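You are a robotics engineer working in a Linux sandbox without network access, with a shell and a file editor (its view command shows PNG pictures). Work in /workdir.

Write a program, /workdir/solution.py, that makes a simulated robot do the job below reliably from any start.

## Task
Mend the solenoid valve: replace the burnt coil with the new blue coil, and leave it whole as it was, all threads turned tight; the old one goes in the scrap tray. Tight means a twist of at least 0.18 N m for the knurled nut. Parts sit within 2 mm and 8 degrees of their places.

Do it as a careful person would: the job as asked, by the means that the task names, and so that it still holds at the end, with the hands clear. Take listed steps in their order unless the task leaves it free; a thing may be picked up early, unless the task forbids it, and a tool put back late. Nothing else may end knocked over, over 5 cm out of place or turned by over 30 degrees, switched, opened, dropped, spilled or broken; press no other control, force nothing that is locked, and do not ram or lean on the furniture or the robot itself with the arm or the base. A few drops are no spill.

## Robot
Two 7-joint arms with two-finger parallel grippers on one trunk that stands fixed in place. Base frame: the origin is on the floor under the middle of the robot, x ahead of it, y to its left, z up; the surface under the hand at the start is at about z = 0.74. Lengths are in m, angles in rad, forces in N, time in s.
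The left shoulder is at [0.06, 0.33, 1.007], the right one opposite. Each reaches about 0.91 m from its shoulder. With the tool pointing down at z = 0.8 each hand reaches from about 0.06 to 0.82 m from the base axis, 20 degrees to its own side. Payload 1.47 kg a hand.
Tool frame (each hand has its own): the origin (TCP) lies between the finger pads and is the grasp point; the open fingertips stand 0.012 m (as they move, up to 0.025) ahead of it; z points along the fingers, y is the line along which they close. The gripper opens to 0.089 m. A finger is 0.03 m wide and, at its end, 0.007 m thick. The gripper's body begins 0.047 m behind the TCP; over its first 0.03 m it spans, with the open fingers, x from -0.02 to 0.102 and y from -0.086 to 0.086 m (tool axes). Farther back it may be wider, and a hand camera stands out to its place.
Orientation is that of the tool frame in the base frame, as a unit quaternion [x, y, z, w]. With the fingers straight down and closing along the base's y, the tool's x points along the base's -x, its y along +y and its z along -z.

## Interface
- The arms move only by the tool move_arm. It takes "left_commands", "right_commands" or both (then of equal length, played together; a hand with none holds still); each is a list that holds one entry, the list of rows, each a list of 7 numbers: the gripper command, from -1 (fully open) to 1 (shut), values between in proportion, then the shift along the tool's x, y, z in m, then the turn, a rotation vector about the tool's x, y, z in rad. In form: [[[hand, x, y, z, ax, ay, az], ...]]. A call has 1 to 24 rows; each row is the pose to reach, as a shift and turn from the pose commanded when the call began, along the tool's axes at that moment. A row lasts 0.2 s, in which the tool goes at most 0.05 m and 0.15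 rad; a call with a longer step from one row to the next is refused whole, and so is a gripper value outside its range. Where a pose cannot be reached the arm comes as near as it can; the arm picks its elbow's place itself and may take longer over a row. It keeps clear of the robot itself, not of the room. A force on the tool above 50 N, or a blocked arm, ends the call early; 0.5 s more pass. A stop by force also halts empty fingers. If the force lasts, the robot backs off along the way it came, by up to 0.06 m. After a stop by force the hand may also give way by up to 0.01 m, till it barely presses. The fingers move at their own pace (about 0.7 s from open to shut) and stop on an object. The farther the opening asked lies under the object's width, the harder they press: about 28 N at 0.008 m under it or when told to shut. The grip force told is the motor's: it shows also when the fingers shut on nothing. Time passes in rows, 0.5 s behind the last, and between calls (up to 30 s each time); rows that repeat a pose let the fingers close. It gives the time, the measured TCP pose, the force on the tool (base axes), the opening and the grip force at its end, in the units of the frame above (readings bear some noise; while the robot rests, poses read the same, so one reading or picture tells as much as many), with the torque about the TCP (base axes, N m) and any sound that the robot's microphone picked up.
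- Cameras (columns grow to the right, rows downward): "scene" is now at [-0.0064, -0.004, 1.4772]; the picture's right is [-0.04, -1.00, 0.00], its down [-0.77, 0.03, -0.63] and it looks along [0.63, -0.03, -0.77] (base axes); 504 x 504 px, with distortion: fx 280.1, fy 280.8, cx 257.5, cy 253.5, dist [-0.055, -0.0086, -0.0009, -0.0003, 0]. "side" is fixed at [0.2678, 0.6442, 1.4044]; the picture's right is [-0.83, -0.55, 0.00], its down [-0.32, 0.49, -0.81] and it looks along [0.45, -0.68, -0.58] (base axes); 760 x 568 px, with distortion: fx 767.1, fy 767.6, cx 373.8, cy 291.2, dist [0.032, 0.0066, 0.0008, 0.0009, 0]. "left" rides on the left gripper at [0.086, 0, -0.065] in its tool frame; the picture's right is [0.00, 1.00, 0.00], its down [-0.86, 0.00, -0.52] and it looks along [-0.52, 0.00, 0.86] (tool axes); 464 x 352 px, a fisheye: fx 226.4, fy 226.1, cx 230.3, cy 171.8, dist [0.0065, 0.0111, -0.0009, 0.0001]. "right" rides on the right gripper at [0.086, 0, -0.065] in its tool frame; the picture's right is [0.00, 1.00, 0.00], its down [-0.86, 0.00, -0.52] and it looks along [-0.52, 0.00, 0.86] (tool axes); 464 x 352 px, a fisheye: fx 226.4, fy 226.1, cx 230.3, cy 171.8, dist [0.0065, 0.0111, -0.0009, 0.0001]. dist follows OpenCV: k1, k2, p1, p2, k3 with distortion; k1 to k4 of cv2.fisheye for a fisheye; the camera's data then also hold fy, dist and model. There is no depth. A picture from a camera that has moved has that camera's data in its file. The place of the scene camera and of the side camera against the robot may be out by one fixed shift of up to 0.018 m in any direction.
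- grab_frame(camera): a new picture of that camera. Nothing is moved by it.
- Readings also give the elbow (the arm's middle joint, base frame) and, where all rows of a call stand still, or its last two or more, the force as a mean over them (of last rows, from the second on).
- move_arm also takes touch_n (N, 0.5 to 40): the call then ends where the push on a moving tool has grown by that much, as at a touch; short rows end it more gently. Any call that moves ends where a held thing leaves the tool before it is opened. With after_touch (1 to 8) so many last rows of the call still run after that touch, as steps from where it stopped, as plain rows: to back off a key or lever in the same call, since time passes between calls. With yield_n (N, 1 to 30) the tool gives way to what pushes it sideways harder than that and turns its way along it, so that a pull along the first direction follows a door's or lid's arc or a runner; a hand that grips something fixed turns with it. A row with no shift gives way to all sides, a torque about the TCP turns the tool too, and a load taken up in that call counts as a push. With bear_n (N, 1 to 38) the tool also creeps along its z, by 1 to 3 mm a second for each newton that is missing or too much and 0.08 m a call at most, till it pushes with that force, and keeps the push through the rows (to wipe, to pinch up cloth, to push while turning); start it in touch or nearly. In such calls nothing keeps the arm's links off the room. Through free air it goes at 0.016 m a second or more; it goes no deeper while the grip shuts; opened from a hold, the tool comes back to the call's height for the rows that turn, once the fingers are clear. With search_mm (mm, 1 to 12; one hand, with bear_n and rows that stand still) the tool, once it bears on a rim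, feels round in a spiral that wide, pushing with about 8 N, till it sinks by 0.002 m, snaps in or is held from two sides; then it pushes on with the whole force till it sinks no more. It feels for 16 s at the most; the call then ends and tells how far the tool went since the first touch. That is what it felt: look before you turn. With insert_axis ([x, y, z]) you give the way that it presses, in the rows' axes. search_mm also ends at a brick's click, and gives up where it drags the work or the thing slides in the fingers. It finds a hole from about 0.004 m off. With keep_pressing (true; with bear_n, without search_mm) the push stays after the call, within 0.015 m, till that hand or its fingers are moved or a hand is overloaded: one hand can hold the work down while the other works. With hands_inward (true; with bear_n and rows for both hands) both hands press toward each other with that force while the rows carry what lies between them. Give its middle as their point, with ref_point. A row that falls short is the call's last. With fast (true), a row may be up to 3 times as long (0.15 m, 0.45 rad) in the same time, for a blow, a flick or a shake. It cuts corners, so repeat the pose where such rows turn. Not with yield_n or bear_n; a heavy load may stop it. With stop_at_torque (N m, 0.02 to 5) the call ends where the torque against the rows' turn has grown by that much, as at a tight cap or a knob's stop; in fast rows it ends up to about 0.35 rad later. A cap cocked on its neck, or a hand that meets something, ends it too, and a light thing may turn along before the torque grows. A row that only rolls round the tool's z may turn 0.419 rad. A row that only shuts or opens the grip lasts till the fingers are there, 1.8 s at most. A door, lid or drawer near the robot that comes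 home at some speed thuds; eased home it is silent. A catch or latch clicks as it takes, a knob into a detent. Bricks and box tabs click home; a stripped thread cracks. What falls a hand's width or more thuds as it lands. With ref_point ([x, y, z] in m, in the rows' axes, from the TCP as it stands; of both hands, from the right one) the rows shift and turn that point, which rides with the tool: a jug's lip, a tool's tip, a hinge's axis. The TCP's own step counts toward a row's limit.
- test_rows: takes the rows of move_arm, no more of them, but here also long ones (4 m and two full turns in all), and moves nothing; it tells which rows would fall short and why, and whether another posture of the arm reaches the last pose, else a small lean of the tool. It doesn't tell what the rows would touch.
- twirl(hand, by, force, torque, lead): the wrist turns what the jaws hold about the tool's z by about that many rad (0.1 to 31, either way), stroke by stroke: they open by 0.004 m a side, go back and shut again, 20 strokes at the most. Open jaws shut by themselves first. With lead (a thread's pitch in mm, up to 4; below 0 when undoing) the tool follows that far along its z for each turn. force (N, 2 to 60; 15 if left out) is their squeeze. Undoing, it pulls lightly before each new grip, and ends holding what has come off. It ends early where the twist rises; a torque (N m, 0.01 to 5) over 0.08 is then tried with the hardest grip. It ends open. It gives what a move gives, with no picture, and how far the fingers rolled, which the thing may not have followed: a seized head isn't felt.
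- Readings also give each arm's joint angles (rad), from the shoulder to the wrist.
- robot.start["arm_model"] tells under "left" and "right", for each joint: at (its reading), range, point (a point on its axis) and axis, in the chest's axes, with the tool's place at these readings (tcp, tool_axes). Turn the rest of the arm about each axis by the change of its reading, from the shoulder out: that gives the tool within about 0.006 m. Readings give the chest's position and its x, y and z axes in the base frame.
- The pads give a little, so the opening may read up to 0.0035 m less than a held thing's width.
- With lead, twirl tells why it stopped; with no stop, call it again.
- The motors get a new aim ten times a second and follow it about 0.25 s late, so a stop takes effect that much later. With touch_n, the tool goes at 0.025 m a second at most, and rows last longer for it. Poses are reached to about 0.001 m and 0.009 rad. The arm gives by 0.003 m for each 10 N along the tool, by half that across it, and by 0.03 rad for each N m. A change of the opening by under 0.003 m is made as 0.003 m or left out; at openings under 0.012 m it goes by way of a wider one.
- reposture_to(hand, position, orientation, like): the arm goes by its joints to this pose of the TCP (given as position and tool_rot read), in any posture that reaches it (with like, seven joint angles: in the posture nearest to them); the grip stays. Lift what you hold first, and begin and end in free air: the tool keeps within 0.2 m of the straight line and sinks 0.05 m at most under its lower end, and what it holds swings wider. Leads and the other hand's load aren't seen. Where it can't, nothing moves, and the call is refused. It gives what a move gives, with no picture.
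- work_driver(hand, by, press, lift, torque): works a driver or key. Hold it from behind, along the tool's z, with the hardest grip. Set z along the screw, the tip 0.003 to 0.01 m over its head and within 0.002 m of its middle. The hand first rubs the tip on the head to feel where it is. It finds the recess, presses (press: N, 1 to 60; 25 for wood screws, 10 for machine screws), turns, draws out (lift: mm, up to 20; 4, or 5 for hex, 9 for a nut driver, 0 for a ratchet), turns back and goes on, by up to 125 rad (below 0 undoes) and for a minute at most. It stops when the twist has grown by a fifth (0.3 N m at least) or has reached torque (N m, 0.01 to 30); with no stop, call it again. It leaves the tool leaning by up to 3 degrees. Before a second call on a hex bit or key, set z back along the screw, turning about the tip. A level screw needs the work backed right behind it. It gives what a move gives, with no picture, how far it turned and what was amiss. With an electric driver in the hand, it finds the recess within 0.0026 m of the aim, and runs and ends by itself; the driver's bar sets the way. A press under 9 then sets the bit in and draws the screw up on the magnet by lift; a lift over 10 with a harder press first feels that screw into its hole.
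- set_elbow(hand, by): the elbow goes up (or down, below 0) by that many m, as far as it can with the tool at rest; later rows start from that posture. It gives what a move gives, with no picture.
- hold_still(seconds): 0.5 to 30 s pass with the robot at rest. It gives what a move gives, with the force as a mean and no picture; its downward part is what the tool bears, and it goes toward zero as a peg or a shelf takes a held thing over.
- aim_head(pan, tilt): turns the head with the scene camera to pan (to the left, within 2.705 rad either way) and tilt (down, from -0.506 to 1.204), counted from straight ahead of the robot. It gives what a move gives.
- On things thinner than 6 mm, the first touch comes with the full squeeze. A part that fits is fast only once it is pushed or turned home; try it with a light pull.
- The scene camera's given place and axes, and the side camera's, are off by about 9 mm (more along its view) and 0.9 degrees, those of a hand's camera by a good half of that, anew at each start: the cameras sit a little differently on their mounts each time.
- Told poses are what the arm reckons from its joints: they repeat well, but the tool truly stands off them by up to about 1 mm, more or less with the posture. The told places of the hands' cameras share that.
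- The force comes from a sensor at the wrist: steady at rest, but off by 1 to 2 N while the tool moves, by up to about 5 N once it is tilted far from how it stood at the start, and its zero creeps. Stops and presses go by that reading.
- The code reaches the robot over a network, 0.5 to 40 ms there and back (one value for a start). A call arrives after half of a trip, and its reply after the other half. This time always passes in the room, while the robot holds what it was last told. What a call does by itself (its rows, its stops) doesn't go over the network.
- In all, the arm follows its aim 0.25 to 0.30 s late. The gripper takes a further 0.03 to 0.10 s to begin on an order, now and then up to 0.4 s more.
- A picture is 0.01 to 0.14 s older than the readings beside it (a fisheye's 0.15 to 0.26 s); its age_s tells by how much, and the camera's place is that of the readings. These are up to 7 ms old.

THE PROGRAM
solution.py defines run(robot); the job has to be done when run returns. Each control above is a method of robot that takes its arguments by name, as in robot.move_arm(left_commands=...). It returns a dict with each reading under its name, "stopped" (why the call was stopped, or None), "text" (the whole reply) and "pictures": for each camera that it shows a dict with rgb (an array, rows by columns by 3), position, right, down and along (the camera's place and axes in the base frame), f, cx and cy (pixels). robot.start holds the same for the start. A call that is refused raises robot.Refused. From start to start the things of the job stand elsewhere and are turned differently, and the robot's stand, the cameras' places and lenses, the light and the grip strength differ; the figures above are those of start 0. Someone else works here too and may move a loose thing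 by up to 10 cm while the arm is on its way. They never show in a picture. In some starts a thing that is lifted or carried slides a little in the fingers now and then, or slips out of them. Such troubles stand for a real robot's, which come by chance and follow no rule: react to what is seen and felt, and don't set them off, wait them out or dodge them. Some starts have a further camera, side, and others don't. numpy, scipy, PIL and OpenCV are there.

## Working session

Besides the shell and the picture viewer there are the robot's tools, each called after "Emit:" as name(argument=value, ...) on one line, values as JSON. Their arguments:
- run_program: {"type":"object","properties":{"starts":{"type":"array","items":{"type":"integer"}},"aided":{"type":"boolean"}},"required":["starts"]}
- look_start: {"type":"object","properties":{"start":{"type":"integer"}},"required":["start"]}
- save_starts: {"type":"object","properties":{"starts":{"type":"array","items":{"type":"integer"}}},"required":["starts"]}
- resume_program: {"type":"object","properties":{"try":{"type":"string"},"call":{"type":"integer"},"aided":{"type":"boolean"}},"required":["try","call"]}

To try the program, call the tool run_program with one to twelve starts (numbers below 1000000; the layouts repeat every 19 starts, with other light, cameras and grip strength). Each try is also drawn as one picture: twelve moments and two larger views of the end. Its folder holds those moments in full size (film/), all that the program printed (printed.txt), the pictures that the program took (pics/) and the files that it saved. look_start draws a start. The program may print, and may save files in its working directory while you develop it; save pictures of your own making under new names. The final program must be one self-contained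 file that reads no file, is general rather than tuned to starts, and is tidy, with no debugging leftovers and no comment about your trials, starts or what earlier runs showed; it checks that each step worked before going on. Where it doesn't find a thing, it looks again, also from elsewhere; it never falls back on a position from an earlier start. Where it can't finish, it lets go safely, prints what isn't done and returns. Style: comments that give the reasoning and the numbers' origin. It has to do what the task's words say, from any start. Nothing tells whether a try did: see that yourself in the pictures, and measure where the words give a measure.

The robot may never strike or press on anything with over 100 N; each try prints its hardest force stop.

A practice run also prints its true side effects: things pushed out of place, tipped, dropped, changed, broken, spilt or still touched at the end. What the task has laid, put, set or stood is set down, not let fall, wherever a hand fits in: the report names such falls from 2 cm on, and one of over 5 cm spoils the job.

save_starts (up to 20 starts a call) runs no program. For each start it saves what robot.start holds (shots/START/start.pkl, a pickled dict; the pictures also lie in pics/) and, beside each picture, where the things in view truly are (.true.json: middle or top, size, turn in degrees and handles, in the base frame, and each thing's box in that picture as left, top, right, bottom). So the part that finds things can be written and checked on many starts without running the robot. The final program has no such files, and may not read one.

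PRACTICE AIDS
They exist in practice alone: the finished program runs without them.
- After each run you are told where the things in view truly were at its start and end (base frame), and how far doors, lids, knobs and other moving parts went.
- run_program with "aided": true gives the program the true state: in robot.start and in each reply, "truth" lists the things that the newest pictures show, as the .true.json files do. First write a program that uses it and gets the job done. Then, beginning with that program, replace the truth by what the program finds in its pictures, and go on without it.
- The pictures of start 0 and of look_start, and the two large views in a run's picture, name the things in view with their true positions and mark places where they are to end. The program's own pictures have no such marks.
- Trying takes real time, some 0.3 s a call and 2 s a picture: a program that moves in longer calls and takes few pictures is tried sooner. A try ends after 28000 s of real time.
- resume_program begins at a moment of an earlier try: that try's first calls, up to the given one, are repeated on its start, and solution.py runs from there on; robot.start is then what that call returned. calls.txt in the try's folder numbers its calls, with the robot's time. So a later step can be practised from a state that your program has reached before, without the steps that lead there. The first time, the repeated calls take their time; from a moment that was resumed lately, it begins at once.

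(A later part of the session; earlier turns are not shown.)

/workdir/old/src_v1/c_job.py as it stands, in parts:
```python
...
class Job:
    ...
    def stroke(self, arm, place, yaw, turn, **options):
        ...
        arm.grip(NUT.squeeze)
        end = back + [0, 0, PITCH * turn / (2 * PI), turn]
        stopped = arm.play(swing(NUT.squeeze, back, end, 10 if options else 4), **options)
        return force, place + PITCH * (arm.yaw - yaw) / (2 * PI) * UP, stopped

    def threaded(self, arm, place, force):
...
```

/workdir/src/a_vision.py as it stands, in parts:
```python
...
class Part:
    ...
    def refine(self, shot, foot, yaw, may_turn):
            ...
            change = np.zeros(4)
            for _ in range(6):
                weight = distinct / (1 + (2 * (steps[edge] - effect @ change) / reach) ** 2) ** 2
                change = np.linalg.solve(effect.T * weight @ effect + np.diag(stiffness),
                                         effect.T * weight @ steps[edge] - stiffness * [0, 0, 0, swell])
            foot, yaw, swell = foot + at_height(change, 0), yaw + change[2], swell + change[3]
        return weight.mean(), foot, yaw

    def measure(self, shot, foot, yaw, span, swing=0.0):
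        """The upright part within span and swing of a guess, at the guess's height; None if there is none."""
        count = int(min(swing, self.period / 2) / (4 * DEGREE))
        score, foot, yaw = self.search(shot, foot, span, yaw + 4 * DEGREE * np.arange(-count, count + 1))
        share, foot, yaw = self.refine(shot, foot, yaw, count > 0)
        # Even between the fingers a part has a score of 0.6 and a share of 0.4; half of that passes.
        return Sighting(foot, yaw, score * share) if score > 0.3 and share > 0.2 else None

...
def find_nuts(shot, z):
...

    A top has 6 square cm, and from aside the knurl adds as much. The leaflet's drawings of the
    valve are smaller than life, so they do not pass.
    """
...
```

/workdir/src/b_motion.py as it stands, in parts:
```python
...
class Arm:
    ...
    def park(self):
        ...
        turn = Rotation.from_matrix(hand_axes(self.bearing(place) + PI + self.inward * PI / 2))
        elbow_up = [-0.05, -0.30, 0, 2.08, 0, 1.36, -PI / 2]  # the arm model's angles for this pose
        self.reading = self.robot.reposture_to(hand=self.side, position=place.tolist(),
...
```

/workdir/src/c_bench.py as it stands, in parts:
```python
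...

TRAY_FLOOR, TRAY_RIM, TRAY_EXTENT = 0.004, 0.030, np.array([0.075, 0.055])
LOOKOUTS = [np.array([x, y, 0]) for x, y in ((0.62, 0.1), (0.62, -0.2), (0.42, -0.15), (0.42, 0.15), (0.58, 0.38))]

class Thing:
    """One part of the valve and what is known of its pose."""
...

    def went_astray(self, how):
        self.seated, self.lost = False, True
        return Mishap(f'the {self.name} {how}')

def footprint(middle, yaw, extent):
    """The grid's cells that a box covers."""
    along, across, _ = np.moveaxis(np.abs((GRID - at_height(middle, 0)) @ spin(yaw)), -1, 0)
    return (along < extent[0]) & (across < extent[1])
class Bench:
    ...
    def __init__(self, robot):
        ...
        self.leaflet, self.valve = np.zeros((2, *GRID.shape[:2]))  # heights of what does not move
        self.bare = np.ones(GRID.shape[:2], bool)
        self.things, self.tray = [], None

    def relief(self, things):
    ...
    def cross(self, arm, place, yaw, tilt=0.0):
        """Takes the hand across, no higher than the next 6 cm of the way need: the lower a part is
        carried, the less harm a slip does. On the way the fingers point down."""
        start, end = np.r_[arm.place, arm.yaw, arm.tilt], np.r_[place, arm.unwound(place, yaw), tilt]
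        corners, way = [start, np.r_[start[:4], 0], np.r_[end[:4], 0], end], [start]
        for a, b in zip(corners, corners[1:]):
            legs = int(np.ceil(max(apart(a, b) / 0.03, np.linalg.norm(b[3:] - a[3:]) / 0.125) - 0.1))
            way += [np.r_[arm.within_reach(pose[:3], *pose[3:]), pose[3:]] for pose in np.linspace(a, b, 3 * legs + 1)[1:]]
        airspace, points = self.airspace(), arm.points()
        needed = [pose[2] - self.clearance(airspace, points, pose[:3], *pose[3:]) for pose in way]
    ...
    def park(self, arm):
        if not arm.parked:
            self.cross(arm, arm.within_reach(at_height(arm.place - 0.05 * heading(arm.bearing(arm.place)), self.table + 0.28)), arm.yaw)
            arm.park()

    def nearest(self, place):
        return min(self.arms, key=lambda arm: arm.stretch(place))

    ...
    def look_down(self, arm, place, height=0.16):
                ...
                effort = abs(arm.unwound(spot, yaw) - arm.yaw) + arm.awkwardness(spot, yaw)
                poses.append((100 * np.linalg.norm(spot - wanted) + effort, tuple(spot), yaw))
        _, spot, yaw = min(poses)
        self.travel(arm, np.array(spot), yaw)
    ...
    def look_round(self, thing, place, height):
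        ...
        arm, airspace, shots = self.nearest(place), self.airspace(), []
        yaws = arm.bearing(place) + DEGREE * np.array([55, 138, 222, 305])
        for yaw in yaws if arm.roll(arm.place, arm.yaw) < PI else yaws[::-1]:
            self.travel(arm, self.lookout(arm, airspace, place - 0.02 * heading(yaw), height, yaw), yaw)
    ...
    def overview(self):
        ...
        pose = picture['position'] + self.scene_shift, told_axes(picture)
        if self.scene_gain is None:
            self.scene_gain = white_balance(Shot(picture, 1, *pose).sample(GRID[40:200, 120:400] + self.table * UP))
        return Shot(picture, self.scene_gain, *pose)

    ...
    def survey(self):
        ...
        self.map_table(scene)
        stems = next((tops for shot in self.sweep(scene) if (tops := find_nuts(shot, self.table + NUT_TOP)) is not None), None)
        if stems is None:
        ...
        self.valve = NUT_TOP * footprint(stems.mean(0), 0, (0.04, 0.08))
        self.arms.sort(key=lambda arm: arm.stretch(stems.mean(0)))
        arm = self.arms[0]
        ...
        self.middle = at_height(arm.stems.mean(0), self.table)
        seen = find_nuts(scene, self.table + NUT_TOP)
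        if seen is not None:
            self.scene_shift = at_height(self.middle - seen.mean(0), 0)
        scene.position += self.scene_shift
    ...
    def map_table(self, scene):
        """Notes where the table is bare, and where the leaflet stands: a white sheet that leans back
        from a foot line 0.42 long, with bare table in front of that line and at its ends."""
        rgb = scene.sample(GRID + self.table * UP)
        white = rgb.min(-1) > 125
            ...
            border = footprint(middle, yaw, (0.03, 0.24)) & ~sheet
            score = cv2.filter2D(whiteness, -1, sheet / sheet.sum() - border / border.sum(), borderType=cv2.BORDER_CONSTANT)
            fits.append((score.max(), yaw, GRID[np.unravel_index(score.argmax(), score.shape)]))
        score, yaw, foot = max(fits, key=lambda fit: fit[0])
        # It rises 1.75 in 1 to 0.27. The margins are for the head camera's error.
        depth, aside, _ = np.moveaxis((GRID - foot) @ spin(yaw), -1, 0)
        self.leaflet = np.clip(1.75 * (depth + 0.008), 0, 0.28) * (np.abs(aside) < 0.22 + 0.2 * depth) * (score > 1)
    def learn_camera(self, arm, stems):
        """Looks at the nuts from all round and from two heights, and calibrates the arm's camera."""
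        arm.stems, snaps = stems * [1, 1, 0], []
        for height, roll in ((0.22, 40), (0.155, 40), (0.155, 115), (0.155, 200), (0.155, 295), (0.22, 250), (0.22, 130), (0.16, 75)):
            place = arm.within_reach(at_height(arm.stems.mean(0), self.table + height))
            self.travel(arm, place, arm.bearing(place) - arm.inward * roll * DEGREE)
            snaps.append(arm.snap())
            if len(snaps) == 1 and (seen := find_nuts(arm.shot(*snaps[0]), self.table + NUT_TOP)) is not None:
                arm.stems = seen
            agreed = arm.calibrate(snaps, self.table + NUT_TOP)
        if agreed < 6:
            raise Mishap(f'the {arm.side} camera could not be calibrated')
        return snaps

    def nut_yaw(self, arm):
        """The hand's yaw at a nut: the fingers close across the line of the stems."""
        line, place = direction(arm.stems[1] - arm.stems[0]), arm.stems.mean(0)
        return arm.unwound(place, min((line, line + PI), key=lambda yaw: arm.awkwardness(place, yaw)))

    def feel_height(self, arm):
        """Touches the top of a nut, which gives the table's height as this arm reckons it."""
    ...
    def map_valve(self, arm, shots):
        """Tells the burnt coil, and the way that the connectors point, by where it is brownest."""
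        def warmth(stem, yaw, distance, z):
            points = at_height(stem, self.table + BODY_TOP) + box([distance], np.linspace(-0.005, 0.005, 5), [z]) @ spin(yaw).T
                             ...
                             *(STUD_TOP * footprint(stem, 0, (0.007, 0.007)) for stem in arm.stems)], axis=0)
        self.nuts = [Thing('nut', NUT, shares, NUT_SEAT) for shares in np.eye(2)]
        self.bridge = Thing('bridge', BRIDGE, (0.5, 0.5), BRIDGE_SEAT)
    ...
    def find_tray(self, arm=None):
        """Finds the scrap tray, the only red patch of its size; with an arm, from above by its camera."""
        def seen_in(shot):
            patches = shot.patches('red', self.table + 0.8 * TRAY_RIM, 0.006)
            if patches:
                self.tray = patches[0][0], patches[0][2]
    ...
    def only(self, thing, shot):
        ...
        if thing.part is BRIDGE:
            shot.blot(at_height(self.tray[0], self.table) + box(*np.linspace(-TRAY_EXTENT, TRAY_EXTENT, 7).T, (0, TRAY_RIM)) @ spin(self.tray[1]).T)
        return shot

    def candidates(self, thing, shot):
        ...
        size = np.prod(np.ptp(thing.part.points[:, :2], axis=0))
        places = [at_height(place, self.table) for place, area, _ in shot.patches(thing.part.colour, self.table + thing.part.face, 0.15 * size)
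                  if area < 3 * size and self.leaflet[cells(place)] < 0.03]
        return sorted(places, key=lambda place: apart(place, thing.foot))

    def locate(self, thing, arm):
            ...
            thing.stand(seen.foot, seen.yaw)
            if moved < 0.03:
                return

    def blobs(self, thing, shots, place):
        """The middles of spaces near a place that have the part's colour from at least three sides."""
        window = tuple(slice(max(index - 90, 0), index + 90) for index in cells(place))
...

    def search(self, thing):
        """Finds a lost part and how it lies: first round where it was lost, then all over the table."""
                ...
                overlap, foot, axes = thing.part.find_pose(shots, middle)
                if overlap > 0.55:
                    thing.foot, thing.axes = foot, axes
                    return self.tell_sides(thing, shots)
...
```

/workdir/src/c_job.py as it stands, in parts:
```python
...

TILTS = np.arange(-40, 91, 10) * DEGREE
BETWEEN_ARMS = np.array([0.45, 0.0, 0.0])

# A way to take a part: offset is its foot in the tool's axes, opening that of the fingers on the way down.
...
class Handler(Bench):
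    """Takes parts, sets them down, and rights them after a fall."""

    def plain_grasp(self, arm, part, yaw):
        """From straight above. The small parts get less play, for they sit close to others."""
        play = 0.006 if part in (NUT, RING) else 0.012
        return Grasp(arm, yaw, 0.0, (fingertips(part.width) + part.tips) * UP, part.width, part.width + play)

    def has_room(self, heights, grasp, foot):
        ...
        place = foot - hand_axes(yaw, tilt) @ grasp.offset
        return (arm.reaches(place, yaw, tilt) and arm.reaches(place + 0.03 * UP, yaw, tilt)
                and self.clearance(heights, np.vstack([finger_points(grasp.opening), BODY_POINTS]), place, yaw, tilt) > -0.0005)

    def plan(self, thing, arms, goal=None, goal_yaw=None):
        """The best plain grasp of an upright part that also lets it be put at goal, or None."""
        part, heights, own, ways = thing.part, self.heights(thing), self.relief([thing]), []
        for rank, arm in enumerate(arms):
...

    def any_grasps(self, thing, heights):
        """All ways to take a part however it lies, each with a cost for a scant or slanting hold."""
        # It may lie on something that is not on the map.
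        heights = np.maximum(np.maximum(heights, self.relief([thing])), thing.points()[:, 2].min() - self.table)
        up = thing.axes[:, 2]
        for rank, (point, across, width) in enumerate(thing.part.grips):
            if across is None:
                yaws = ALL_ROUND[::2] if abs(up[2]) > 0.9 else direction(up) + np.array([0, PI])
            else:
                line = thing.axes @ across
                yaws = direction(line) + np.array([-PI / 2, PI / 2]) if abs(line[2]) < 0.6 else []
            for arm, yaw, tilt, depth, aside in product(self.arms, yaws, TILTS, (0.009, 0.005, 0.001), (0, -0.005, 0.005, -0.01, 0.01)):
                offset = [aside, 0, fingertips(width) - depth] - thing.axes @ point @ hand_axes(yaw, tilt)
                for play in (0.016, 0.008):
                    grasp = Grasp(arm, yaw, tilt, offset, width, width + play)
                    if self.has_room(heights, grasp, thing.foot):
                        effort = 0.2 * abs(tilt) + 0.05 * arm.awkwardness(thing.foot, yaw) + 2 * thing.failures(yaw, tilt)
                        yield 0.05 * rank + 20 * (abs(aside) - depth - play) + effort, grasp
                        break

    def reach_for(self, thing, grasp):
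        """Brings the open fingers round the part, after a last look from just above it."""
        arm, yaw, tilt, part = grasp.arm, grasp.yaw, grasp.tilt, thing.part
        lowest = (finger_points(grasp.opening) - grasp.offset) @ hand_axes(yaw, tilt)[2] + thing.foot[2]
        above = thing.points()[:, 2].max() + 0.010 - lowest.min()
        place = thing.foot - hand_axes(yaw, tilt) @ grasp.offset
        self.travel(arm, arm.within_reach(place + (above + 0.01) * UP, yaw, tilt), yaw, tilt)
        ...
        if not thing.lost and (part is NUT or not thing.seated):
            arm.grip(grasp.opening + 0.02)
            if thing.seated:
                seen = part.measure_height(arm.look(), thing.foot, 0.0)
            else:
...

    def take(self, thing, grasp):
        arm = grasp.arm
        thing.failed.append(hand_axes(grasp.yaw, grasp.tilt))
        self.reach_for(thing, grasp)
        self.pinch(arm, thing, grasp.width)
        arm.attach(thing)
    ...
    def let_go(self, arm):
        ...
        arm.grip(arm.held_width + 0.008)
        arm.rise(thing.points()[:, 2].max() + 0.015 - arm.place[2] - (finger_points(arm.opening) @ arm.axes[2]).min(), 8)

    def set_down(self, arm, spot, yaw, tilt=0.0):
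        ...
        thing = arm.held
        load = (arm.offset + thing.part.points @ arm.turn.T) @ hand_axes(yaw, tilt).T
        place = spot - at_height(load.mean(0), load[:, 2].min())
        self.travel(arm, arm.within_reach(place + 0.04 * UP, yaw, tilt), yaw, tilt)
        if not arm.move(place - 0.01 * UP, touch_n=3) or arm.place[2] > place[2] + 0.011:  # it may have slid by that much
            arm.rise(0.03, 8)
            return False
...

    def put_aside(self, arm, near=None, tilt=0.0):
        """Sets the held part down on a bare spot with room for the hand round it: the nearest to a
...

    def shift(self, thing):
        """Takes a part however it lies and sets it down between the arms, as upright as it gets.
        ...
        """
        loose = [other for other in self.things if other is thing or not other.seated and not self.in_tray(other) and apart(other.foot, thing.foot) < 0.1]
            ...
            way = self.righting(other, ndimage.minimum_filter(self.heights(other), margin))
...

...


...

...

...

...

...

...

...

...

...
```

```bash
cd /workdir; cat > /tmp/tidy_c.py <<'EOF'
from ed import *
between(C, 'TRAY_FLOOR, TRAY_RIM', 'class Thing:', '''# The scrap tray as measured: two heights, and half its length and width.
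TRAY_FLOOR, TRAY_RIM, TRAY_EXTENT = 0.004, 0.030, np.array([0.075, 0.055])

# A hand camera sees some 0.2 to each side from a search height, so these cover what the arms reach.
LOOKOUTS = [np.array([x, y, 0]) for x, y in ((0.62, 0.1), (0.62, -0.2), (0.42, -0.15), (0.42, 0.15), (0.58, 0.38))]


''')
sub(C, '''    def went_astray(self, how):
''', '''    def went_astray(self, how):
        """Marks it as lost, and gives the mishap to raise."""
''')
sub(C, '''    """The grid's cells that a box covers."""
''', '''    """The grid's cells that a box covers; extent is half its length and width."""
''')
sub(C, '''        self.bare = np.ones(GRID.shape[:2], bool)
        self.things, self.tray = [], None
''', '''        self.bare = np.ones(GRID.shape[:2], bool)  # where the head camera sees nothing but table
        self.middle = self.facing = None  # the valve's place, and the way that its connectors point
        self.tray = None  # its place and yaw
        self.things = []
''')
sub(C, '''        """Takes the hand across, no higher than the next 6 cm of the way need: the lower a part is
        carried, the less harm a slip does. On the way the fingers point down."""
''', '''        """Takes the hand across, no higher than the next 6 cm of the way need: the lower a part is
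        carried, the less harm a slip does. On the way the fingers point down.

        The way is cut into legs of about one row, and the height is checked three times a leg.
        """
''')
sub(C, '''            way += [np.r_[arm.within_reach(pose[:3], *pose[3:]), pose[3:]] for pose in np.linspace(a, b, 3 * legs + 1)[1:]]
''', '''            poses = np.linspace(a, b, 3 * legs + 1)[1:]
            way += [np.r_[arm.within_reach(pose[:3], *pose[3:]), pose[3:]] for pose in poses]
''')
sub(C, '''        if not arm.parked:
            self.cross(arm, arm.within_reach(at_height(arm.place - 0.05 * heading(arm.bearing(arm.place)), self.table + 0.28)), arm.yaw)
            arm.park()

    def nearest(self, place):
''', '''        """A move by the joints may sag and swerve, so it starts above the leaflet's top and back from it."""
        if not arm.parked:
            back = arm.place - 0.05 * heading(arm.bearing(arm.place))
            self.cross(arm, arm.within_reach(at_height(back, self.table + 0.28)), arm.yaw)
            arm.park()

    def nearest(self, place):
        """The arm that has to stretch least for a place."""
''')
sub(C, '''                poses.append((100 * np.linalg.norm(spot - wanted) + effort, tuple(spot), yaw))
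''', '''                poses.append((100 * np.linalg.norm(spot - wanted) + effort, tuple(spot), yaw))  # 1 cm counts as 1 rad
''')
sub(C, '''        yaws = arm.bearing(place) + DEGREE * np.array([55, 138, 222, 305])
''', '''        yaws = arm.bearing(place) + DEGREE * np.linspace(55, 305, 4)  # spread over the wrist's range
''')
sub(C, '''        if self.scene_gain is None:
            self.scene_gain = white_balance(Shot(picture, 1, *pose).sample(GRID[40:200, 120:400] + self.table * UP))
''', '''        if self.scene_gain is None:  # from the middle of the grid, which is mostly bare table
            self.scene_gain = white_balance(Shot(picture, 1, *pose).sample(GRID[40:200, 120:400] + self.table * UP))
''')
between(C, '''        stems = next((tops for shot''', '''        self.arms.sort(''', '''        for shot in self.sweep(scene):
            stems = find_nuts(shot, self.table + NUT_TOP)
            if stems is not None:
                break
        else:
            raise Stuck('the valve was not found')
        # Until it is mapped, it counts as a block as high as its nuts.
        self.valve = NUT_TOP * footprint(stems.mean(0), direction(stems[1] - stems[0]), (0.08, 0.04))
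''')
sub(C, '''        seen = find_nuts(scene, self.table + NUT_TOP)
        if seen is not None:
''', '''        seen = find_nuts(scene, self.table + NUT_TOP)
        if seen is not None:  # now that the valve's place is known, it shows the head camera's error
''')
sub(C, '''        """Notes where the table is bare, and where the leaflet stands: a white sheet that leans back
        from a foot line 0.42 long, with bare table in front of that line and at its ends."""
''', '''        """Notes where the table is bare, and where the leaflet stands: a white A3 sheet that faces the
        robot and leans back from a foot line 0.42 long, with bare table in front of it and at its ends."""
''')
sub(C, '''            score = cv2.filter2D(whiteness, -1, sheet / sheet.sum() - border / border.sum(), borderType=cv2.BORDER_CONSTANT)
''', '''            pattern = sheet / sheet.sum() - border / border.sum()
            score = cv2.filter2D(whiteness, -1, pattern, borderType=cv2.BORDER_CONSTANT)
''')
sub(C, '''        # It rises 1.75 in 1 to 0.27. The margins are for the head camera's error.
''', '''        # A perfect match scores 2. The sheet rises 1.75 in 1 to 0.27; the margins are for the camera's error.
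''')
between(C, '''        """Looks at the nuts from all round and''', '''    def nut_yaw''', '''        """Looks at the nuts from all round and from two heights, and calibrates the arm's camera.

        A turn of the hand tells the camera's error from the nuts' places; a change of height tells
        a turned camera from a shifted one. Six sightings settle the ten unknowns.
        """
        arm.stems, snaps = stems * [1, 1, 0], []
        high, low = self.table + 0.22, self.table + 0.155
        for z, roll in (high, 40), (low, 40), (low, 115), (low, 200), (low, 295), (high, 250), (high, 130), (low, 75):
            place = arm.within_reach(at_height(arm.stems.mean(0), z))
            self.travel(arm, place, arm.bearing(place) - arm.inward * roll * DEGREE)
            snaps.append(arm.snap())
            if len(snaps) == 1 and (seen := find_nuts(arm.shot(*snaps[0]), self.table + NUT_TOP)) is not None:
                arm.stems = seen
            agreed = arm.calibrate(snaps, self.table + NUT_TOP)
        if agreed < 6:
            raise Mishap(f'the {arm.side} camera could not be calibrated')
        return snaps

''')
between(C, '''        def warmth(stem, yaw, distance, z):''', '''        self.nuts = [Thing''', '''        def warmth(stem, yaw, distance, z):  # log(red / blue) of a strip, in the shots that face it
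            strip = box([distance], np.linspace(-0.005, 0.005, 5), [z])
            points = at_height(stem, self.table + BODY_TOP) + strip @ spin(yaw).T
            facing = [shot for shot in shots if (shot.position - points[2]) @ heading(yaw) > 0.03]
            rgb = np.vstack([shot.sample(points[None])[0] for shot in facing] or [np.ones((1, 3))])
            return np.median(np.log((rgb[:, 0] + 1) / (rgb[:, 2] + 1)))

        line = direction(arm.stems[1] - arm.stems[0])
        sides = line - PI / 2, line + PI / 2
        walls = [sum(warmth(stem, yaw, 0.0195, 0.024) for yaw in sides) for stem in arm.stems]
        if np.ptp(walls) < 0.15:  # grey has a warmth of 0, and brown by its ranges at least 0.11 on each side
            raise Mishap('neither coil looks burnt')
        burnt, sound = np.eye(2)[np.argsort(walls)[::-1]]
        self.facing = max(sides, key=lambda yaw: warmth(burnt @ arm.stems, yaw, 0.028, 0.019))
        mounting = 0.012 * footprint(self.middle, self.facing, (0.015, 0.105))
        body = BODY_TOP * footprint(self.middle + 0.005 * heading(self.facing), self.facing, (0.036, 0.08))
        studs = [STUD_TOP * footprint(stem, 0, (0.007, 0.007)) for stem in arm.stems]
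        self.valve = np.max([mounting, body, *studs], axis=0)
''')
sub(C, '''        def seen_in(shot):
            patches = shot.patches('red', self.table + 0.8 * TRAY_RIM, 0.006)
''', '''        def seen_in(shot):  # True if it is seen whole; the bridge's plate has less than 0.004 square m
            patches = shot.patches('red', self.table + 0.8 * TRAY_RIM, 0.006)
''')
sub(C, '''            shot.blot(at_height(self.tray[0], self.table) + box(*np.linspace(-TRAY_EXTENT, TRAY_EXTENT, 7).T, (0, TRAY_RIM)) @ spin(self.tray[1]).T)
''', '''            tray = box(*np.linspace(-TRAY_EXTENT, TRAY_EXTENT, 7).T, (0, TRAY_RIM))
            shot.blot(at_height(self.tray[0], self.table) + tray @ spin(self.tray[1]).T)
''')
sub(C, '''        places = [at_height(place, self.table) for place, area, _ in shot.patches(thing.part.colour, self.table + thing.part.face, 0.15 * size)
                  if area < 3 * size and self.leaflet[cells(place)] < 0.03]
''', '''        patches = shot.patches(thing.part.colour, self.table + thing.part.face, 0.15 * size)
        places = [at_height(place, self.table) for place, area, _ in patches
                  if area < 3 * size and self.leaflet[cells(place)] < 0.03]
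''')
sub(C, '''            if moved < 0.03:
                return
''', '''            if moved < 0.03:  # else the camera was not above it
                return
''')
between(C, '''        """The middles of spaces near a place''', '''    def search(self, thing):''', '''        """The middles of spaces within 0.22 of a place, and up to the valve's top, that have the
        part's colour from at least three sides; nearest first."""
        window = tuple(slice(max(index - 90, 0), index + 90) for index in cells(place))
        space = GRID[window] + UP * (self.table + np.arange(0.003, 0.125, 0.005))[:, None, None, None]
        votes = np.sum([[matches(shot.sample(layer), thing.part.colour) for layer in space] for shot in shots], axis=0)
        labels, _ = ndimage.label((votes >= 3) & (self.leaflet[window] < 0.03))
        least = 0.1 * len(thing.part.points)  # near half its volume, since a cell holds four of its points
        masks = [labels == k for k in np.flatnonzero(np.bincount(labels.ravel()) > least)[1:]]
        middles = [np.average(space[mask], axis=0, weights=votes[mask] - 2.9) for mask in masks]  # four votes weigh most
        return sorted(middles, key=lambda middle: apart(middle, place))

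''')
sub(C, '''                if overlap > 0.55:
''', '''                if overlap > 0.55:  # a part in full view has 0.85; the rest allows for a third being hidden
''')

# ---- handling
sub(J, '''TILTS = np.arange(-40, 91, 10) * DEGREE
BETWEEN_ARMS = np.array([0.45, 0.0, 0.0])
''', '''TILTS = np.arange(-40, 91, 10) * DEGREE  # beyond these, the camera or the wrist meets the table
BETWEEN_ARMS = np.array([0.45, 0.0, 0.0])  # where both reach with ease
''')
sub(J, '''    """Takes parts, sets them down, and rights them after a fall."""
''', '''    """Takes parts, sets them down, and rights them after a fall.

    Costs only rank the ways to do a thing. A touch is 3 N, just over the force sensor's error in
    motion; moves that should meet nothing stop at 8 N, or at 12 N where a part is drawn off a stem.
    """
''')
sub(J, '''        return (arm.reaches(place, yaw, tilt) and arm.reaches(place + 0.03 * UP, yaw, tilt)
                and self.clearance(heights, np.vstack([finger_points(grasp.opening), BODY_POINTS]), place, yaw, tilt) > -0.0005)
''', '''        if not (arm.reaches(place, yaw, tilt) and arm.reaches(place + 0.03 * UP, yaw, tilt)):
            return False
        hand = np.vstack([finger_points(grasp.opening), BODY_POINTS])
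        return self.clearance(heights, hand, place, yaw, tilt) > -0.0005
''')
between(J, '''        part, heights, own, ways = thing.part''', '''    def any_grasps''', '''        part, heights, ways = thing.part, self.heights(thing), []
        here = np.maximum(heights, self.relief([thing])) if part.period > PI else heights  # a connector is in the way
        for rank, arm in enumerate(arms):
            for yaw in thing.yaw + np.array([-PI / 2, PI / 2]) if part is BRIDGE else ALL_ROUND:
                grasp = self.plain_grasp(arm, part, yaw)
                if self.has_room(here, grasp, thing.foot):
                    cost = 3 * rank + arm.awkwardness(thing.foot, yaw) + 3 * thing.failures(yaw, 0)
                    if goal is not None:
                        cost += self.end_yaw(heights, grasp, thing, goal, goal_yaw)[0]
                    if part is NEW_COIL:  # the camera should see the connector
                        cost += 4 * max(0, abs(wrap(yaw + PI - thing.yaw)) - 1.0)
                    ways.append((cost, grasp))
        return cheapest(ways)

    def end_yaw(self, heights, grasp, thing, goal, goal_yaw=None):
        """The hand's easiest yaw for putting the part at goal, turned to goal_yaw: (awkwardness, yaw)."""
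        yaws = ALL_ROUND
        if goal_yaw is not None and thing.part.period:
            yaws = grasp.yaw + goal_yaw - thing.yaw + np.arange(0, 2 * PI, thing.part.period)
        ways = sorted((grasp.arm.awkwardness(goal, yaw), yaw) for yaw in yaws)
        return next((way for way in ways if self.has_room(heights, grasp._replace(yaw=way[1]), goal)), (np.inf, None))

''')
between(J, '''        """All ways to take a part however it lies''', '''    def reach_for(self''', '''        """All ways to take a part however it lies, each with a cost for a scant or slanting hold.

        The tips go up to 9 mm past the grip's point, and it may be up to 10 mm aside on the pads.
        """
        # It may lie on something that is not on the map.
        heights = np.maximum(np.maximum(heights, self.relief([thing])), thing.points()[:, 2].min() - self.table)
        up, depths, asides = thing.axes[:, 2], (0.009, 0.005, 0.001), (0, -0.005, 0.005, -0.01, 0.01)
        for rank, (point, across, width) in enumerate(thing.part.grips):
            if across is None:
                yaws = ALL_ROUND[::2] if abs(up[2]) > 0.9 else direction(up) + np.array([0, PI])
            else:
                line = thing.axes @ across
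                yaws = direction(line) + np.array([-PI / 2, PI / 2]) if abs(line[2]) < 0.6 else []
            for arm, yaw, tilt, depth, aside in product(self.arms, yaws, TILTS, depths, asides):
                offset = [aside, 0, fingertips(width) - depth] - thing.axes @ point @ hand_axes(yaw, tilt)
                for play in (0.016, 0.008):
                    grasp = Grasp(arm, yaw, tilt, offset, width, width + play)
                    if self.has_room(heights, grasp, thing.foot):
                        hold = 0.05 * rank + 20 * (abs(aside) - depth - play) + 2 * thing.failures(yaw, tilt)
                        yield hold + 0.2 * abs(tilt) + 0.05 * arm.awkwardness(thing.foot, yaw), grasp
                        break

''')
sub(J, '''        above = thing.points()[:, 2].max() + 0.010 - lowest.min()
''', '''        above = thing.points()[:, 2].max() + 0.010 - lowest.min()  # lifts the fingers 10 mm over its top
''')
sub(J, '''            arm.grip(grasp.opening + 0.02)
            if thing.seated:
''', '''            arm.grip(grasp.opening + 0.02)  # out of the camera's way
            if thing.seated:
''')
sub(J, '''    def take(self, thing, grasp):
        arm = grasp.arm
        thing.failed.append(hand_axes(grasp.yaw, grasp.tilt))
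''', '''    def take(self, thing, grasp):
        """Grips a part, notes how it sits in the fingers, and lifts it."""
        arm = grasp.arm
        thing.failed.append(hand_axes(grasp.yaw, grasp.tilt))  # until it has worked
''')
sub(J, '''        arm.rise(thing.points()[:, 2].max() + 0.015 - arm.place[2] - (finger_points(arm.opening) @ arm.axes[2]).min(), 8)
''', '''        tips = arm.place[2] + (finger_points(arm.opening) @ arm.axes[2]).min()
        arm.rise(thing.points()[:, 2].max() + 0.015 - tips, 8)
''')
sub(J, '''        load = (arm.offset + thing.part.points @ arm.turn.T) @ hand_axes(yaw, tilt).T
''', '''        load = arm.load() @ hand_axes(yaw, tilt).T
''')
sub(J, '''        if not arm.move(place - 0.01 * UP, touch_n=3) or arm.place[2] > place[2] + 0.011:  # it may have slid by that much
''', '''        touched = arm.move(place - 0.01 * UP, touch_n=3)
        if not touched or arm.place[2] > place[2] + 0.011:  # it may have slid in the fingers by that much
''')
between(J, '''    def put_aside(self, arm, near=None, tilt=0.0):''', '''    def shift(self, thing):''', '''    def free_spot(self, arm, wanted, tilt):
        """The bare spot nearest to wanted at which the held part can be set down, and the hand's yaw there.

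        The fingers need 40 mm round the part, and the hand, which turns, 125 mm from anything tall.
        """
        heights, stretch = self.heights(), arm.stretch(GRID + (self.table + 0.03) * UP)
        usable = (CELL * ndimage.distance_transform_edt(self.bare & (heights == 0)) > arm.held.part.radius + 0.04)
        usable &= CELL * ndimage.distance_transform_edt(heights < 0.06) > 0.125
        usable &= (NEAREST + 0.04 < stretch) & (stretch < REACH - 0.06)
        load = arm.load() @ hand_axes(0, tilt).T
        hand = BODY_POINTS @ hand_axes(0, tilt).T - at_height(load.mean(0), load[:, 2].min())  # from the spot, at yaw 0
        # A tilted hand has to point to the side; see Arm.reaches.
        rolls = (PI / 2, 3 * PI / 2) if tilt else (np.clip(arm.roll(wanted, arm.yaw), PI / 2, 3 * PI / 2),)
        for spot in sorted(GRID[::4, ::4][usable[::4, ::4]] + self.table * UP, key=lambda spot: apart(spot, wanted)):
            for roll in sorted(rolls, key=lambda roll: abs(roll - arm.roll(spot, arm.yaw))):
                yaw = arm.bearing(spot) + roll
                clear = np.all(hand[:, 2] > heights[cells(spot + hand @ spin(yaw).T)] + 0.005)
                if clear and arm.reaches(spot + 0.05 * UP, yaw, tilt):
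                    return spot, yaw
        raise Stuck(f'there is no room to set the {arm.held.name} down')

    def put_aside(self, arm, near=None, tilt=0.0):
        """Sets the held part down near a given place, or else just in front of the valve."""
        wanted = self.middle - 0.17 * heading(arm.bearing(self.middle)) if near is None else near
        for _ in range(4):
            spot, yaw = self.free_spot(arm, wanted, tilt)
            if self.set_down(arm, spot, yaw, tilt):
                return
            self.bare[footprint(spot, 0, (0.03, 0.03))] = False  # something is in the way there
        raise Stuck(f'the {arm.held.name} could not be set down')

    def righting(self, thing, heights):
        """The best grasp of a part however it lies, and the tilt of the hand that then makes it most
        upright; None if there is none. The part has to reach the table before the hand does, or
        at most 4 mm after the fingertips."""
        ups, corners, ways = np.array([hand_axes(0, tilt)[2] for tilt in TILTS]), np.vstack(thing.part.solids), []
        for cost, grasp in self.any_grasps(thing, heights):
            turn = hand_axes(grasp.yaw, grasp.tilt).T @ thing.axes
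            shapes = grasp.offset + corners @ turn.T, finger_points(grasp.width), BODY_POINTS
            bottom, fingers, body = ((points @ ups.T).min(0) for points in shapes)
            lean = np.arccos(np.clip(ups @ turn[:, 2], -1, 1))
            costs = cost + 3 * np.maximum(lean, 5 * DEGREE) + 0.2 * abs(TILTS) + 100 * np.maximum(bottom - fingers, 0)
            costs[(fingers < bottom - 0.004) | (body < bottom + 0.006)] = np.inf
            ways.append((costs.min(), (grasp, TILTS[costs.argmin()])))
        return cheapest(ways)

''')
sub(J, '''        loose = [other for other in self.things if other is thing or not other.seated and not self.in_tray(other) and apart(other.foot, thing.foot) < 0.1]
''', '''        loose = [other for other in self.things
                 if other is thing or not (other.seated or self.in_tray(other)) and apart(other.foot, thing.foot) < 0.1]
''')
sub(J, '''        thing.seated = bool(seen) and apart(seen.foot, seat) < 0.002
''', '''        thing.seated = bool(seen) and apart(seen.foot, seat) < 0.002  # the task's tolerance
''')
between(J, '''        for _ in range(6):
            self.search(thing)''', '''        raise Stuck(f'the {thing.name} could not be stood upright')''', '''        for _ in range(6):
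            self.search(thing)
            arm = self.nearest(thing.foot)
            over_seat = thing.upright and apart(thing.foot, self.seat(arm, thing)[0]) < 0.005
            if thing is self.old_coil and self.in_tray(thing):
                thing.lost = False
            elif thing.upright and thing.foot[2] < self.table + 0.005:
                thing.stand(at_height(thing.foot, self.table), thing.yaw)
                thing.lost = False
            elif not (over_seat and self.check_seat(arm, thing)):
                self.shift(thing)
            if not thing.lost:
                return
''')
sub(J, '''                self.locate(thing, arms[0] if arms[0].stretch(thing.foot + 0.1 * UP) < REACH else self.nearest(thing.foot))
''', '''                in_reach = arms[0].stretch(thing.foot + 0.1 * UP) < REACH
                self.locate(thing, arms[0] if in_reach else self.nearest(thing.foot))
''')

# ---- the job
sub(J, '''TRIES = 12
''', '''TRIES = 12  # at one step
''')
sub(J, '''        foot = arm.held.foot
        return arm.play([(arm.opening, foot - hand_axes(yaw) @ arm.offset, yaw, 0.0) for yaw in np.linspace(arm.yaw, arm.yaw + by, rows + 1)[1:]],
                        **options)
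''', '''        foot, yaws = arm.held.foot, np.linspace(arm.yaw, arm.yaw + by, rows + 1)[1:]
        return arm.play([(arm.opening, foot - hand_axes(yaw) @ arm.offset, yaw, 0.0) for yaw in yaws], **options)
''')
sub(J, '''        """Lowers the held part over the studs to its seat. Where it sticks, the hand presses and gives way."""
''', '''        """Lowers the held part over the studs to its seat.

        Where it sticks, the hand presses and gives way sideways; failing that, it feels round for
        the hole. The part counts as down within 2.5 mm, half of the lowest step that could stop it.
        """
''')
sub(J, '''        stopped = arm.play(rows(arm.opening, back, back + [0, 0, PITCH * turn / (2 * PI), turn], 10 if options else 4), **options)
''', '''        end = back + [0, 0, PITCH * turn / (2 * PI), turn]
        count = 10 if options else 4  # a stop takes effect 0.25 s late, so a turn that may be stopped goes slowly
        stopped = arm.play(rows(arm.opening, back, end, count), **options)
''')
sub(J, '''    def remove_nut(self, nut):
''', '''    def remove_nut(self, nut):
        """Undoes a nut stroke by stroke, and never lets go before a pull shows that it is still on its thread."""
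''')
sub(J, '''        for aside in 0.0015 * np.array([(0, 0, 0), (0, 0, 0), (1, 0, 0), (-1, 0, 0), (0, 1, 0), (0, -1, 0)]):
''', '''        for aside in 0.0015 * np.array([(0, 0, 0), (0, 0, 0), (1, 0, 0), (-1, 0, 0), (0, 1, 0), (0, -1, 0)]):
''')
sub(J, '''        It catches from about 2 mm off, so further tries are made that far to each side.
''', '''        It catches from about 2 mm off, so further tries are made nearly that far to each side.
''')
between(J, '''        """Turns a nut down its stud until it meets the bridge."""''', '''    def tighten(self''', '''        """Turns a nut down its stud until it meets the bridge: a twist of half the tight one, within
        two turns of the seat's height."""
        if not nut.seated:
            self.start_nut(nut)
        arm = self.reach_for_nut(nut)
        for _ in range(40):
            _, stopped = self.stroke(arm, nut, -STROKE, stop_at_torque=0.1)
            if stopped and nut.foot[2] < self.table + NUT_SEAT + 2 * PITCH:
                nut.foot[2] = self.table + NUT_SEAT
                self.open_and_rise(arm)
                return
        raise nut.went_astray('does not come down on the bridge')

''')
sub(J, '''                return self.open_and_rise(arm)
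        raise Mishap('the nut does not get tight')''', '''                self.open_and_rise(arm)
                return
        raise Mishap('the nut does not get tight')''')
sub(J, '''        Where the pads slip first, the nut is gripped anew, and then less is accepted.
''', '''        Where the pads slip first, the nut is gripped anew, and then a smaller margin is accepted.
''')
sub(J, '''    def remove(self, thing):
''', '''    def remove(self, thing):
        """Takes a part off the valve and lays it on the table."""
''')
sub(J, '''    def scrap(self):
''', '''    def scrap(self):
        """Stands the burnt coil in the tray, and looks whether the tray is indeed round it."""
''')
sub(J, '''    def install(self, thing):
''', '''    def install(self, thing):
        """Puts a part on its seat, and looks whether it sits there."""
''')
sub(J, '''                    if abs(arm.read('joint angles')[2]) > 0.45 and self.things:  # the elbow drifts out of the arm's plane
''', '''                    # The elbow drifts out of the arm's plane as the hand works; see Arm.park.
                    if self.things and abs(arm.read('joint angles')[2]) > 0.45:
''')
sub(J, '''            except Mishap as mishap:
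''', '''            except (Mishap, self.robot.Refused) as mishap:
''')
sub(J, '''    except (Stuck, robot.Refused) as reason:
        print(f'Stopped''', '''    except Stuck as reason:
        print(f'Stopped''')
sub(J, '''def run(robot):
''', '''def run(robot):
    """Does the steps in order; however they end, all is set down and the hands are cleared."""
''')
EOF
PYTHONPATH=dev python3 /tmp/tidy_c.py; awk 'length > 120 {print FILENAME": "FNR": "length": "$0}' src/[abc]_*.py; src/build.sh final; grep -h "map_valve\|FOUND" runs/038_start2008/dev.txt | head -3
```

```text
src/c_bench.py: 365: 121:         middles = [np.average(space[mask], axis=0, weights=votes[mask] - 2.9) for mask in masks]  # four votes weigh most
src/c_job.py: 364: 124:         arm.play(rows(arm.opening, here, here, 1) + rows(grasp.opening, here, here, 1) + rows(grasp.opening, here, back, 4))
1612 ../solution.py
 [64 t90] map_valve L (Shot Shot Shot Shot Shot Shot)
  ->  FOUND nut [0.5587 0.2091 0.741 ] yaw 7 lean 0 ERR [0.7 0.1 1. ] dyaw 97 TRUE [0.558, 0.209, 0.748] tilt 0
  ->  FOUND nut [0.5486 0.2509 0.7413] yaw 19 lean 0 ERR [ 0.6 -0.1  1.3] dyaw 112 TRUE [0.548, 0.251, 0.748] tilt 0
```

```bash
cd /workdir; cat > /tmp/tidy_d.py <<'EOF'
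from ed import *
sub(C, "a white A3 sheet that faces the\n        robot and leans back", "a white sheet that faces the\n        robot and leans back")
sub(C, '''        middles = [np.average(space[mask], axis=0, weights=votes[mask] - 2.9) for mask in masks]  # four votes weigh most
''', '''        weights = np.where(votes > 3, 1.1, 0.1)  # what only three sides show is mostly a trail behind it
        middles = [np.average(space[mask], axis=0, weights=weights[mask]) for mask in masks]
''')
sub(J, '''        arm.play(rows(arm.opening, here, here, 1) + rows(grasp.opening, here, here, 1) + rows(grasp.opening, here, back, 4))
''', '''        opening = rows(arm.opening, here, here, 1) + rows(grasp.opening, here, here, 1)  # without twist on the nut
        arm.play(opening + rows(grasp.opening, here, back, 4))
''')
sub(J, '''The part counts as down within 2.5 mm, half of the lowest step that could stop it.''', '''It counts as down within 2.5 mm, which allows for an unseen slide in the fingers.''')
sub(B, '''# the arm model's angles for this pose''', '''# about the angles that this pose has, by the arm model''')
sub(A, '''and from aside the knurl adds as much. The leaflet's drawings of the
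    valve are''', '''and from aside the knurl adds up to as much. The leaflet's drawings
    of the valve are''')
EOF
PYTHONPATH=dev python3 /tmp/tidy_d.py; sed -n '/def stroke/,/def comes_off/p' src/c_job.py
```

```text
    def stroke(self, arm, nut, turn, **options):
        """Opens, swings back, grips the nut and turns it, following its thread. Returns the force
        before the grip, and whether the twist ended the turn."""
        def rows(opening, start, end, count):
            return [(opening, step[:3], step[3], 0.0) for step in np.linspace(start, end, count + 1)[1:]]

        grasp = self.plain_grasp(arm, NUT, self.nut_yaw(arm) - turn / 2)
        here, back = (np.r_[nut.foot + grasp.offset, yaw] for yaw in (arm.yaw, grasp.yaw))
        opening = rows(arm.opening, here, here, 1) + rows(grasp.opening, here, here, 1)  # without twist on the nut
        arm.play(opening + rows(grasp.opening, here, back, 4))
        force = arm.read('ft_force')
        self.pinch(arm, nut, NUT.width)
        end = back + [0, 0, PITCH * turn / (2 * PI), turn]
        count = 10 if options else 4  # a stop takes effect 0.25 s late, so a turn that may be stopped goes slowly
        stopped = arm.play(rows(arm.opening, back, end, count), **options)
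        nut.foot = nut.foot + PITCH * (arm.yaw - grasp.yaw) / (2 * PI) * UP
        return force, stopped

    def comes_off(self, arm, force):
```

```bash
cd /workdir; cat > /tmp/tidy_e.py <<'EOF'
from ed import *
sub(J, '''        opening = rows(arm.opening, here, here, 1) + rows(grasp.opening, here, here, 1)  # without twist on the nut
        arm.play(opening + rows(grasp.opening, here, back, 4))
''', '''        slacken = rows(arm.opening, here, here, 1)  # a pull is given up before the fingers open
        arm.play(slacken + rows(grasp.opening, here, here, 1) + rows(grasp.opening, here, back, 4))
''')
EOF
PYTHONPATH=dev python3 /tmp/tidy_e.py; src/build.sh final; cat > dev/lint.py <<'EOF'
import ast, builtins, collections, symtable
src=open('/workdir/solution.py').read(); tree=ast.parse(src)
loads=collections.Counter()
for n in ast.walk(tree):
    if isinstance(n,ast.Name) and isinstance(n.ctx,ast.Load): loads[n.id]+=1
    if isinstance(n,ast.Attribute) and isinstance(n.ctx,ast.Load): loads[n.attr]+=1
for n in ast.walk(tree):
    if isinstance(n,(ast.FunctionDef,ast.ClassDef)) and not loads[n.name] and n.name not in('run','__init__'): print('unused def',n.name)
    if isinstance(n,ast.Attribute) and isinstance(n.ctx,ast.Store) and not loads[n.attr]: print('unused attr',n.attr)
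    if isinstance(n,ast.alias) and not loads[n.asname or n.name]: print('unused import',n.name)
    if isinstance(n,ast.FunctionDef):
        L={x.id for x in ast.walk(n) if isinstance(x,ast.Name) and isinstance(x.ctx,ast.Load)}
        for x in ast.walk(n):
            if isinstance(x,ast.Name) and isinstance(x.ctx,ast.Store) and x.id not in L and x.id!='_': print('unused local',n.name,x.id)
            if isinstance(x,ast.arg) and x.arg not in L: print('unused arg',n.name,x.arg)
top=symtable.symtable(src,'s','exec'); G={s.get_name() for s in top.get_symbols() if s.is_assigned() or s.is_imported() or s.is_namespace()}
for g in G:
    if not loads[g] and g not in('run','__doc__'): print('unused global',g)
def walk(t):
    for s in t.get_symbols():
        if s.is_global() and s.is_referenced() and s.get_name() not in G and not hasattr(builtins,s.get_name()): print('undefined',t.get_name(),s.get_name())
    for c in t.get_children(): walk(c)
walk(top)
print('long',[i+1 for i,l in enumerate(src.split('\n')) if len(l)>120])
EOF
python3 dev/lint.py; cd dev; python3 flip.py | head -4
cat > /workdir/dev/upside.py <<'EOF'

# dev only: after it is taken off, the bridge is let fall from a tilted hand, to practise righting it
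_rng = np.random.default_rng()
_steps = Job.steps
def _flip(self):
    def spoil():
        if _state.get('spoilt'): return
        arm = self.worker(self.bridge)
        self.fetch(self.bridge, [arm])
        spot, yaw = self.free_spot(arm, BETWEEN_ARMS + [0, 0.1, 0], 1.0)
        tilt = _rng.uniform(100, 150) * DEGREE
        self.travel(arm, spot + 0.16 * UP, yaw, PI / 2)
        arm.move(arm.place, arm.yaw, tilt)
        thing, arm.held, _state['spoilt'] = arm.held, None, True
        arm.grip(0.05)
        arm.move(arm.place + 0.05 * UP, arm.yaw, 0)
        self.park(arm)
        raise thing.went_astray('was dropped for practice at a tilt of %.0f' % (tilt / DEGREE))
    s = _steps(self)
    return s[:6] + [('spoil', spoil)] + s[6:]
Job.steps = _flip
EOF
cd /workdir; src/build.sh /workdir/dev/upside.py
```

```text
1614 ../solution.py
unused arg camera self
unused arg nut_yaw self
unused arg tell_sides self
unused arg plain_grasp self
unused arg swing self
unused arg pinch self
unused arg let_go self
unused arg turn_held self
unused arg comes_off self
unused arg open_and_rise self
long []
(0.45, 0.0) up 0 l yaw -180 tilt -40 -> 90 w 0.034 0.05 [-28.  -0.  36.] lean 50 1.0s
(0.45, 0.0) up 45 l yaw 45 tilt -40 -> 90 w 0.034 0.05 [-28.   0.  36.] lean 50 1.1s
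(0.45, 0.0) up 90 l yaw 90 tilt -40 -> 90 w 0.034 0.05 [-28.  -0.  36.] lean 50 1.0s
(0.45, 0.0) up 135 r yaw -45 tilt -40 -> 90 w 0.034 0.05 [-28.  -0.  36.] lean 50 1.1s
1798 ../solution.py
```

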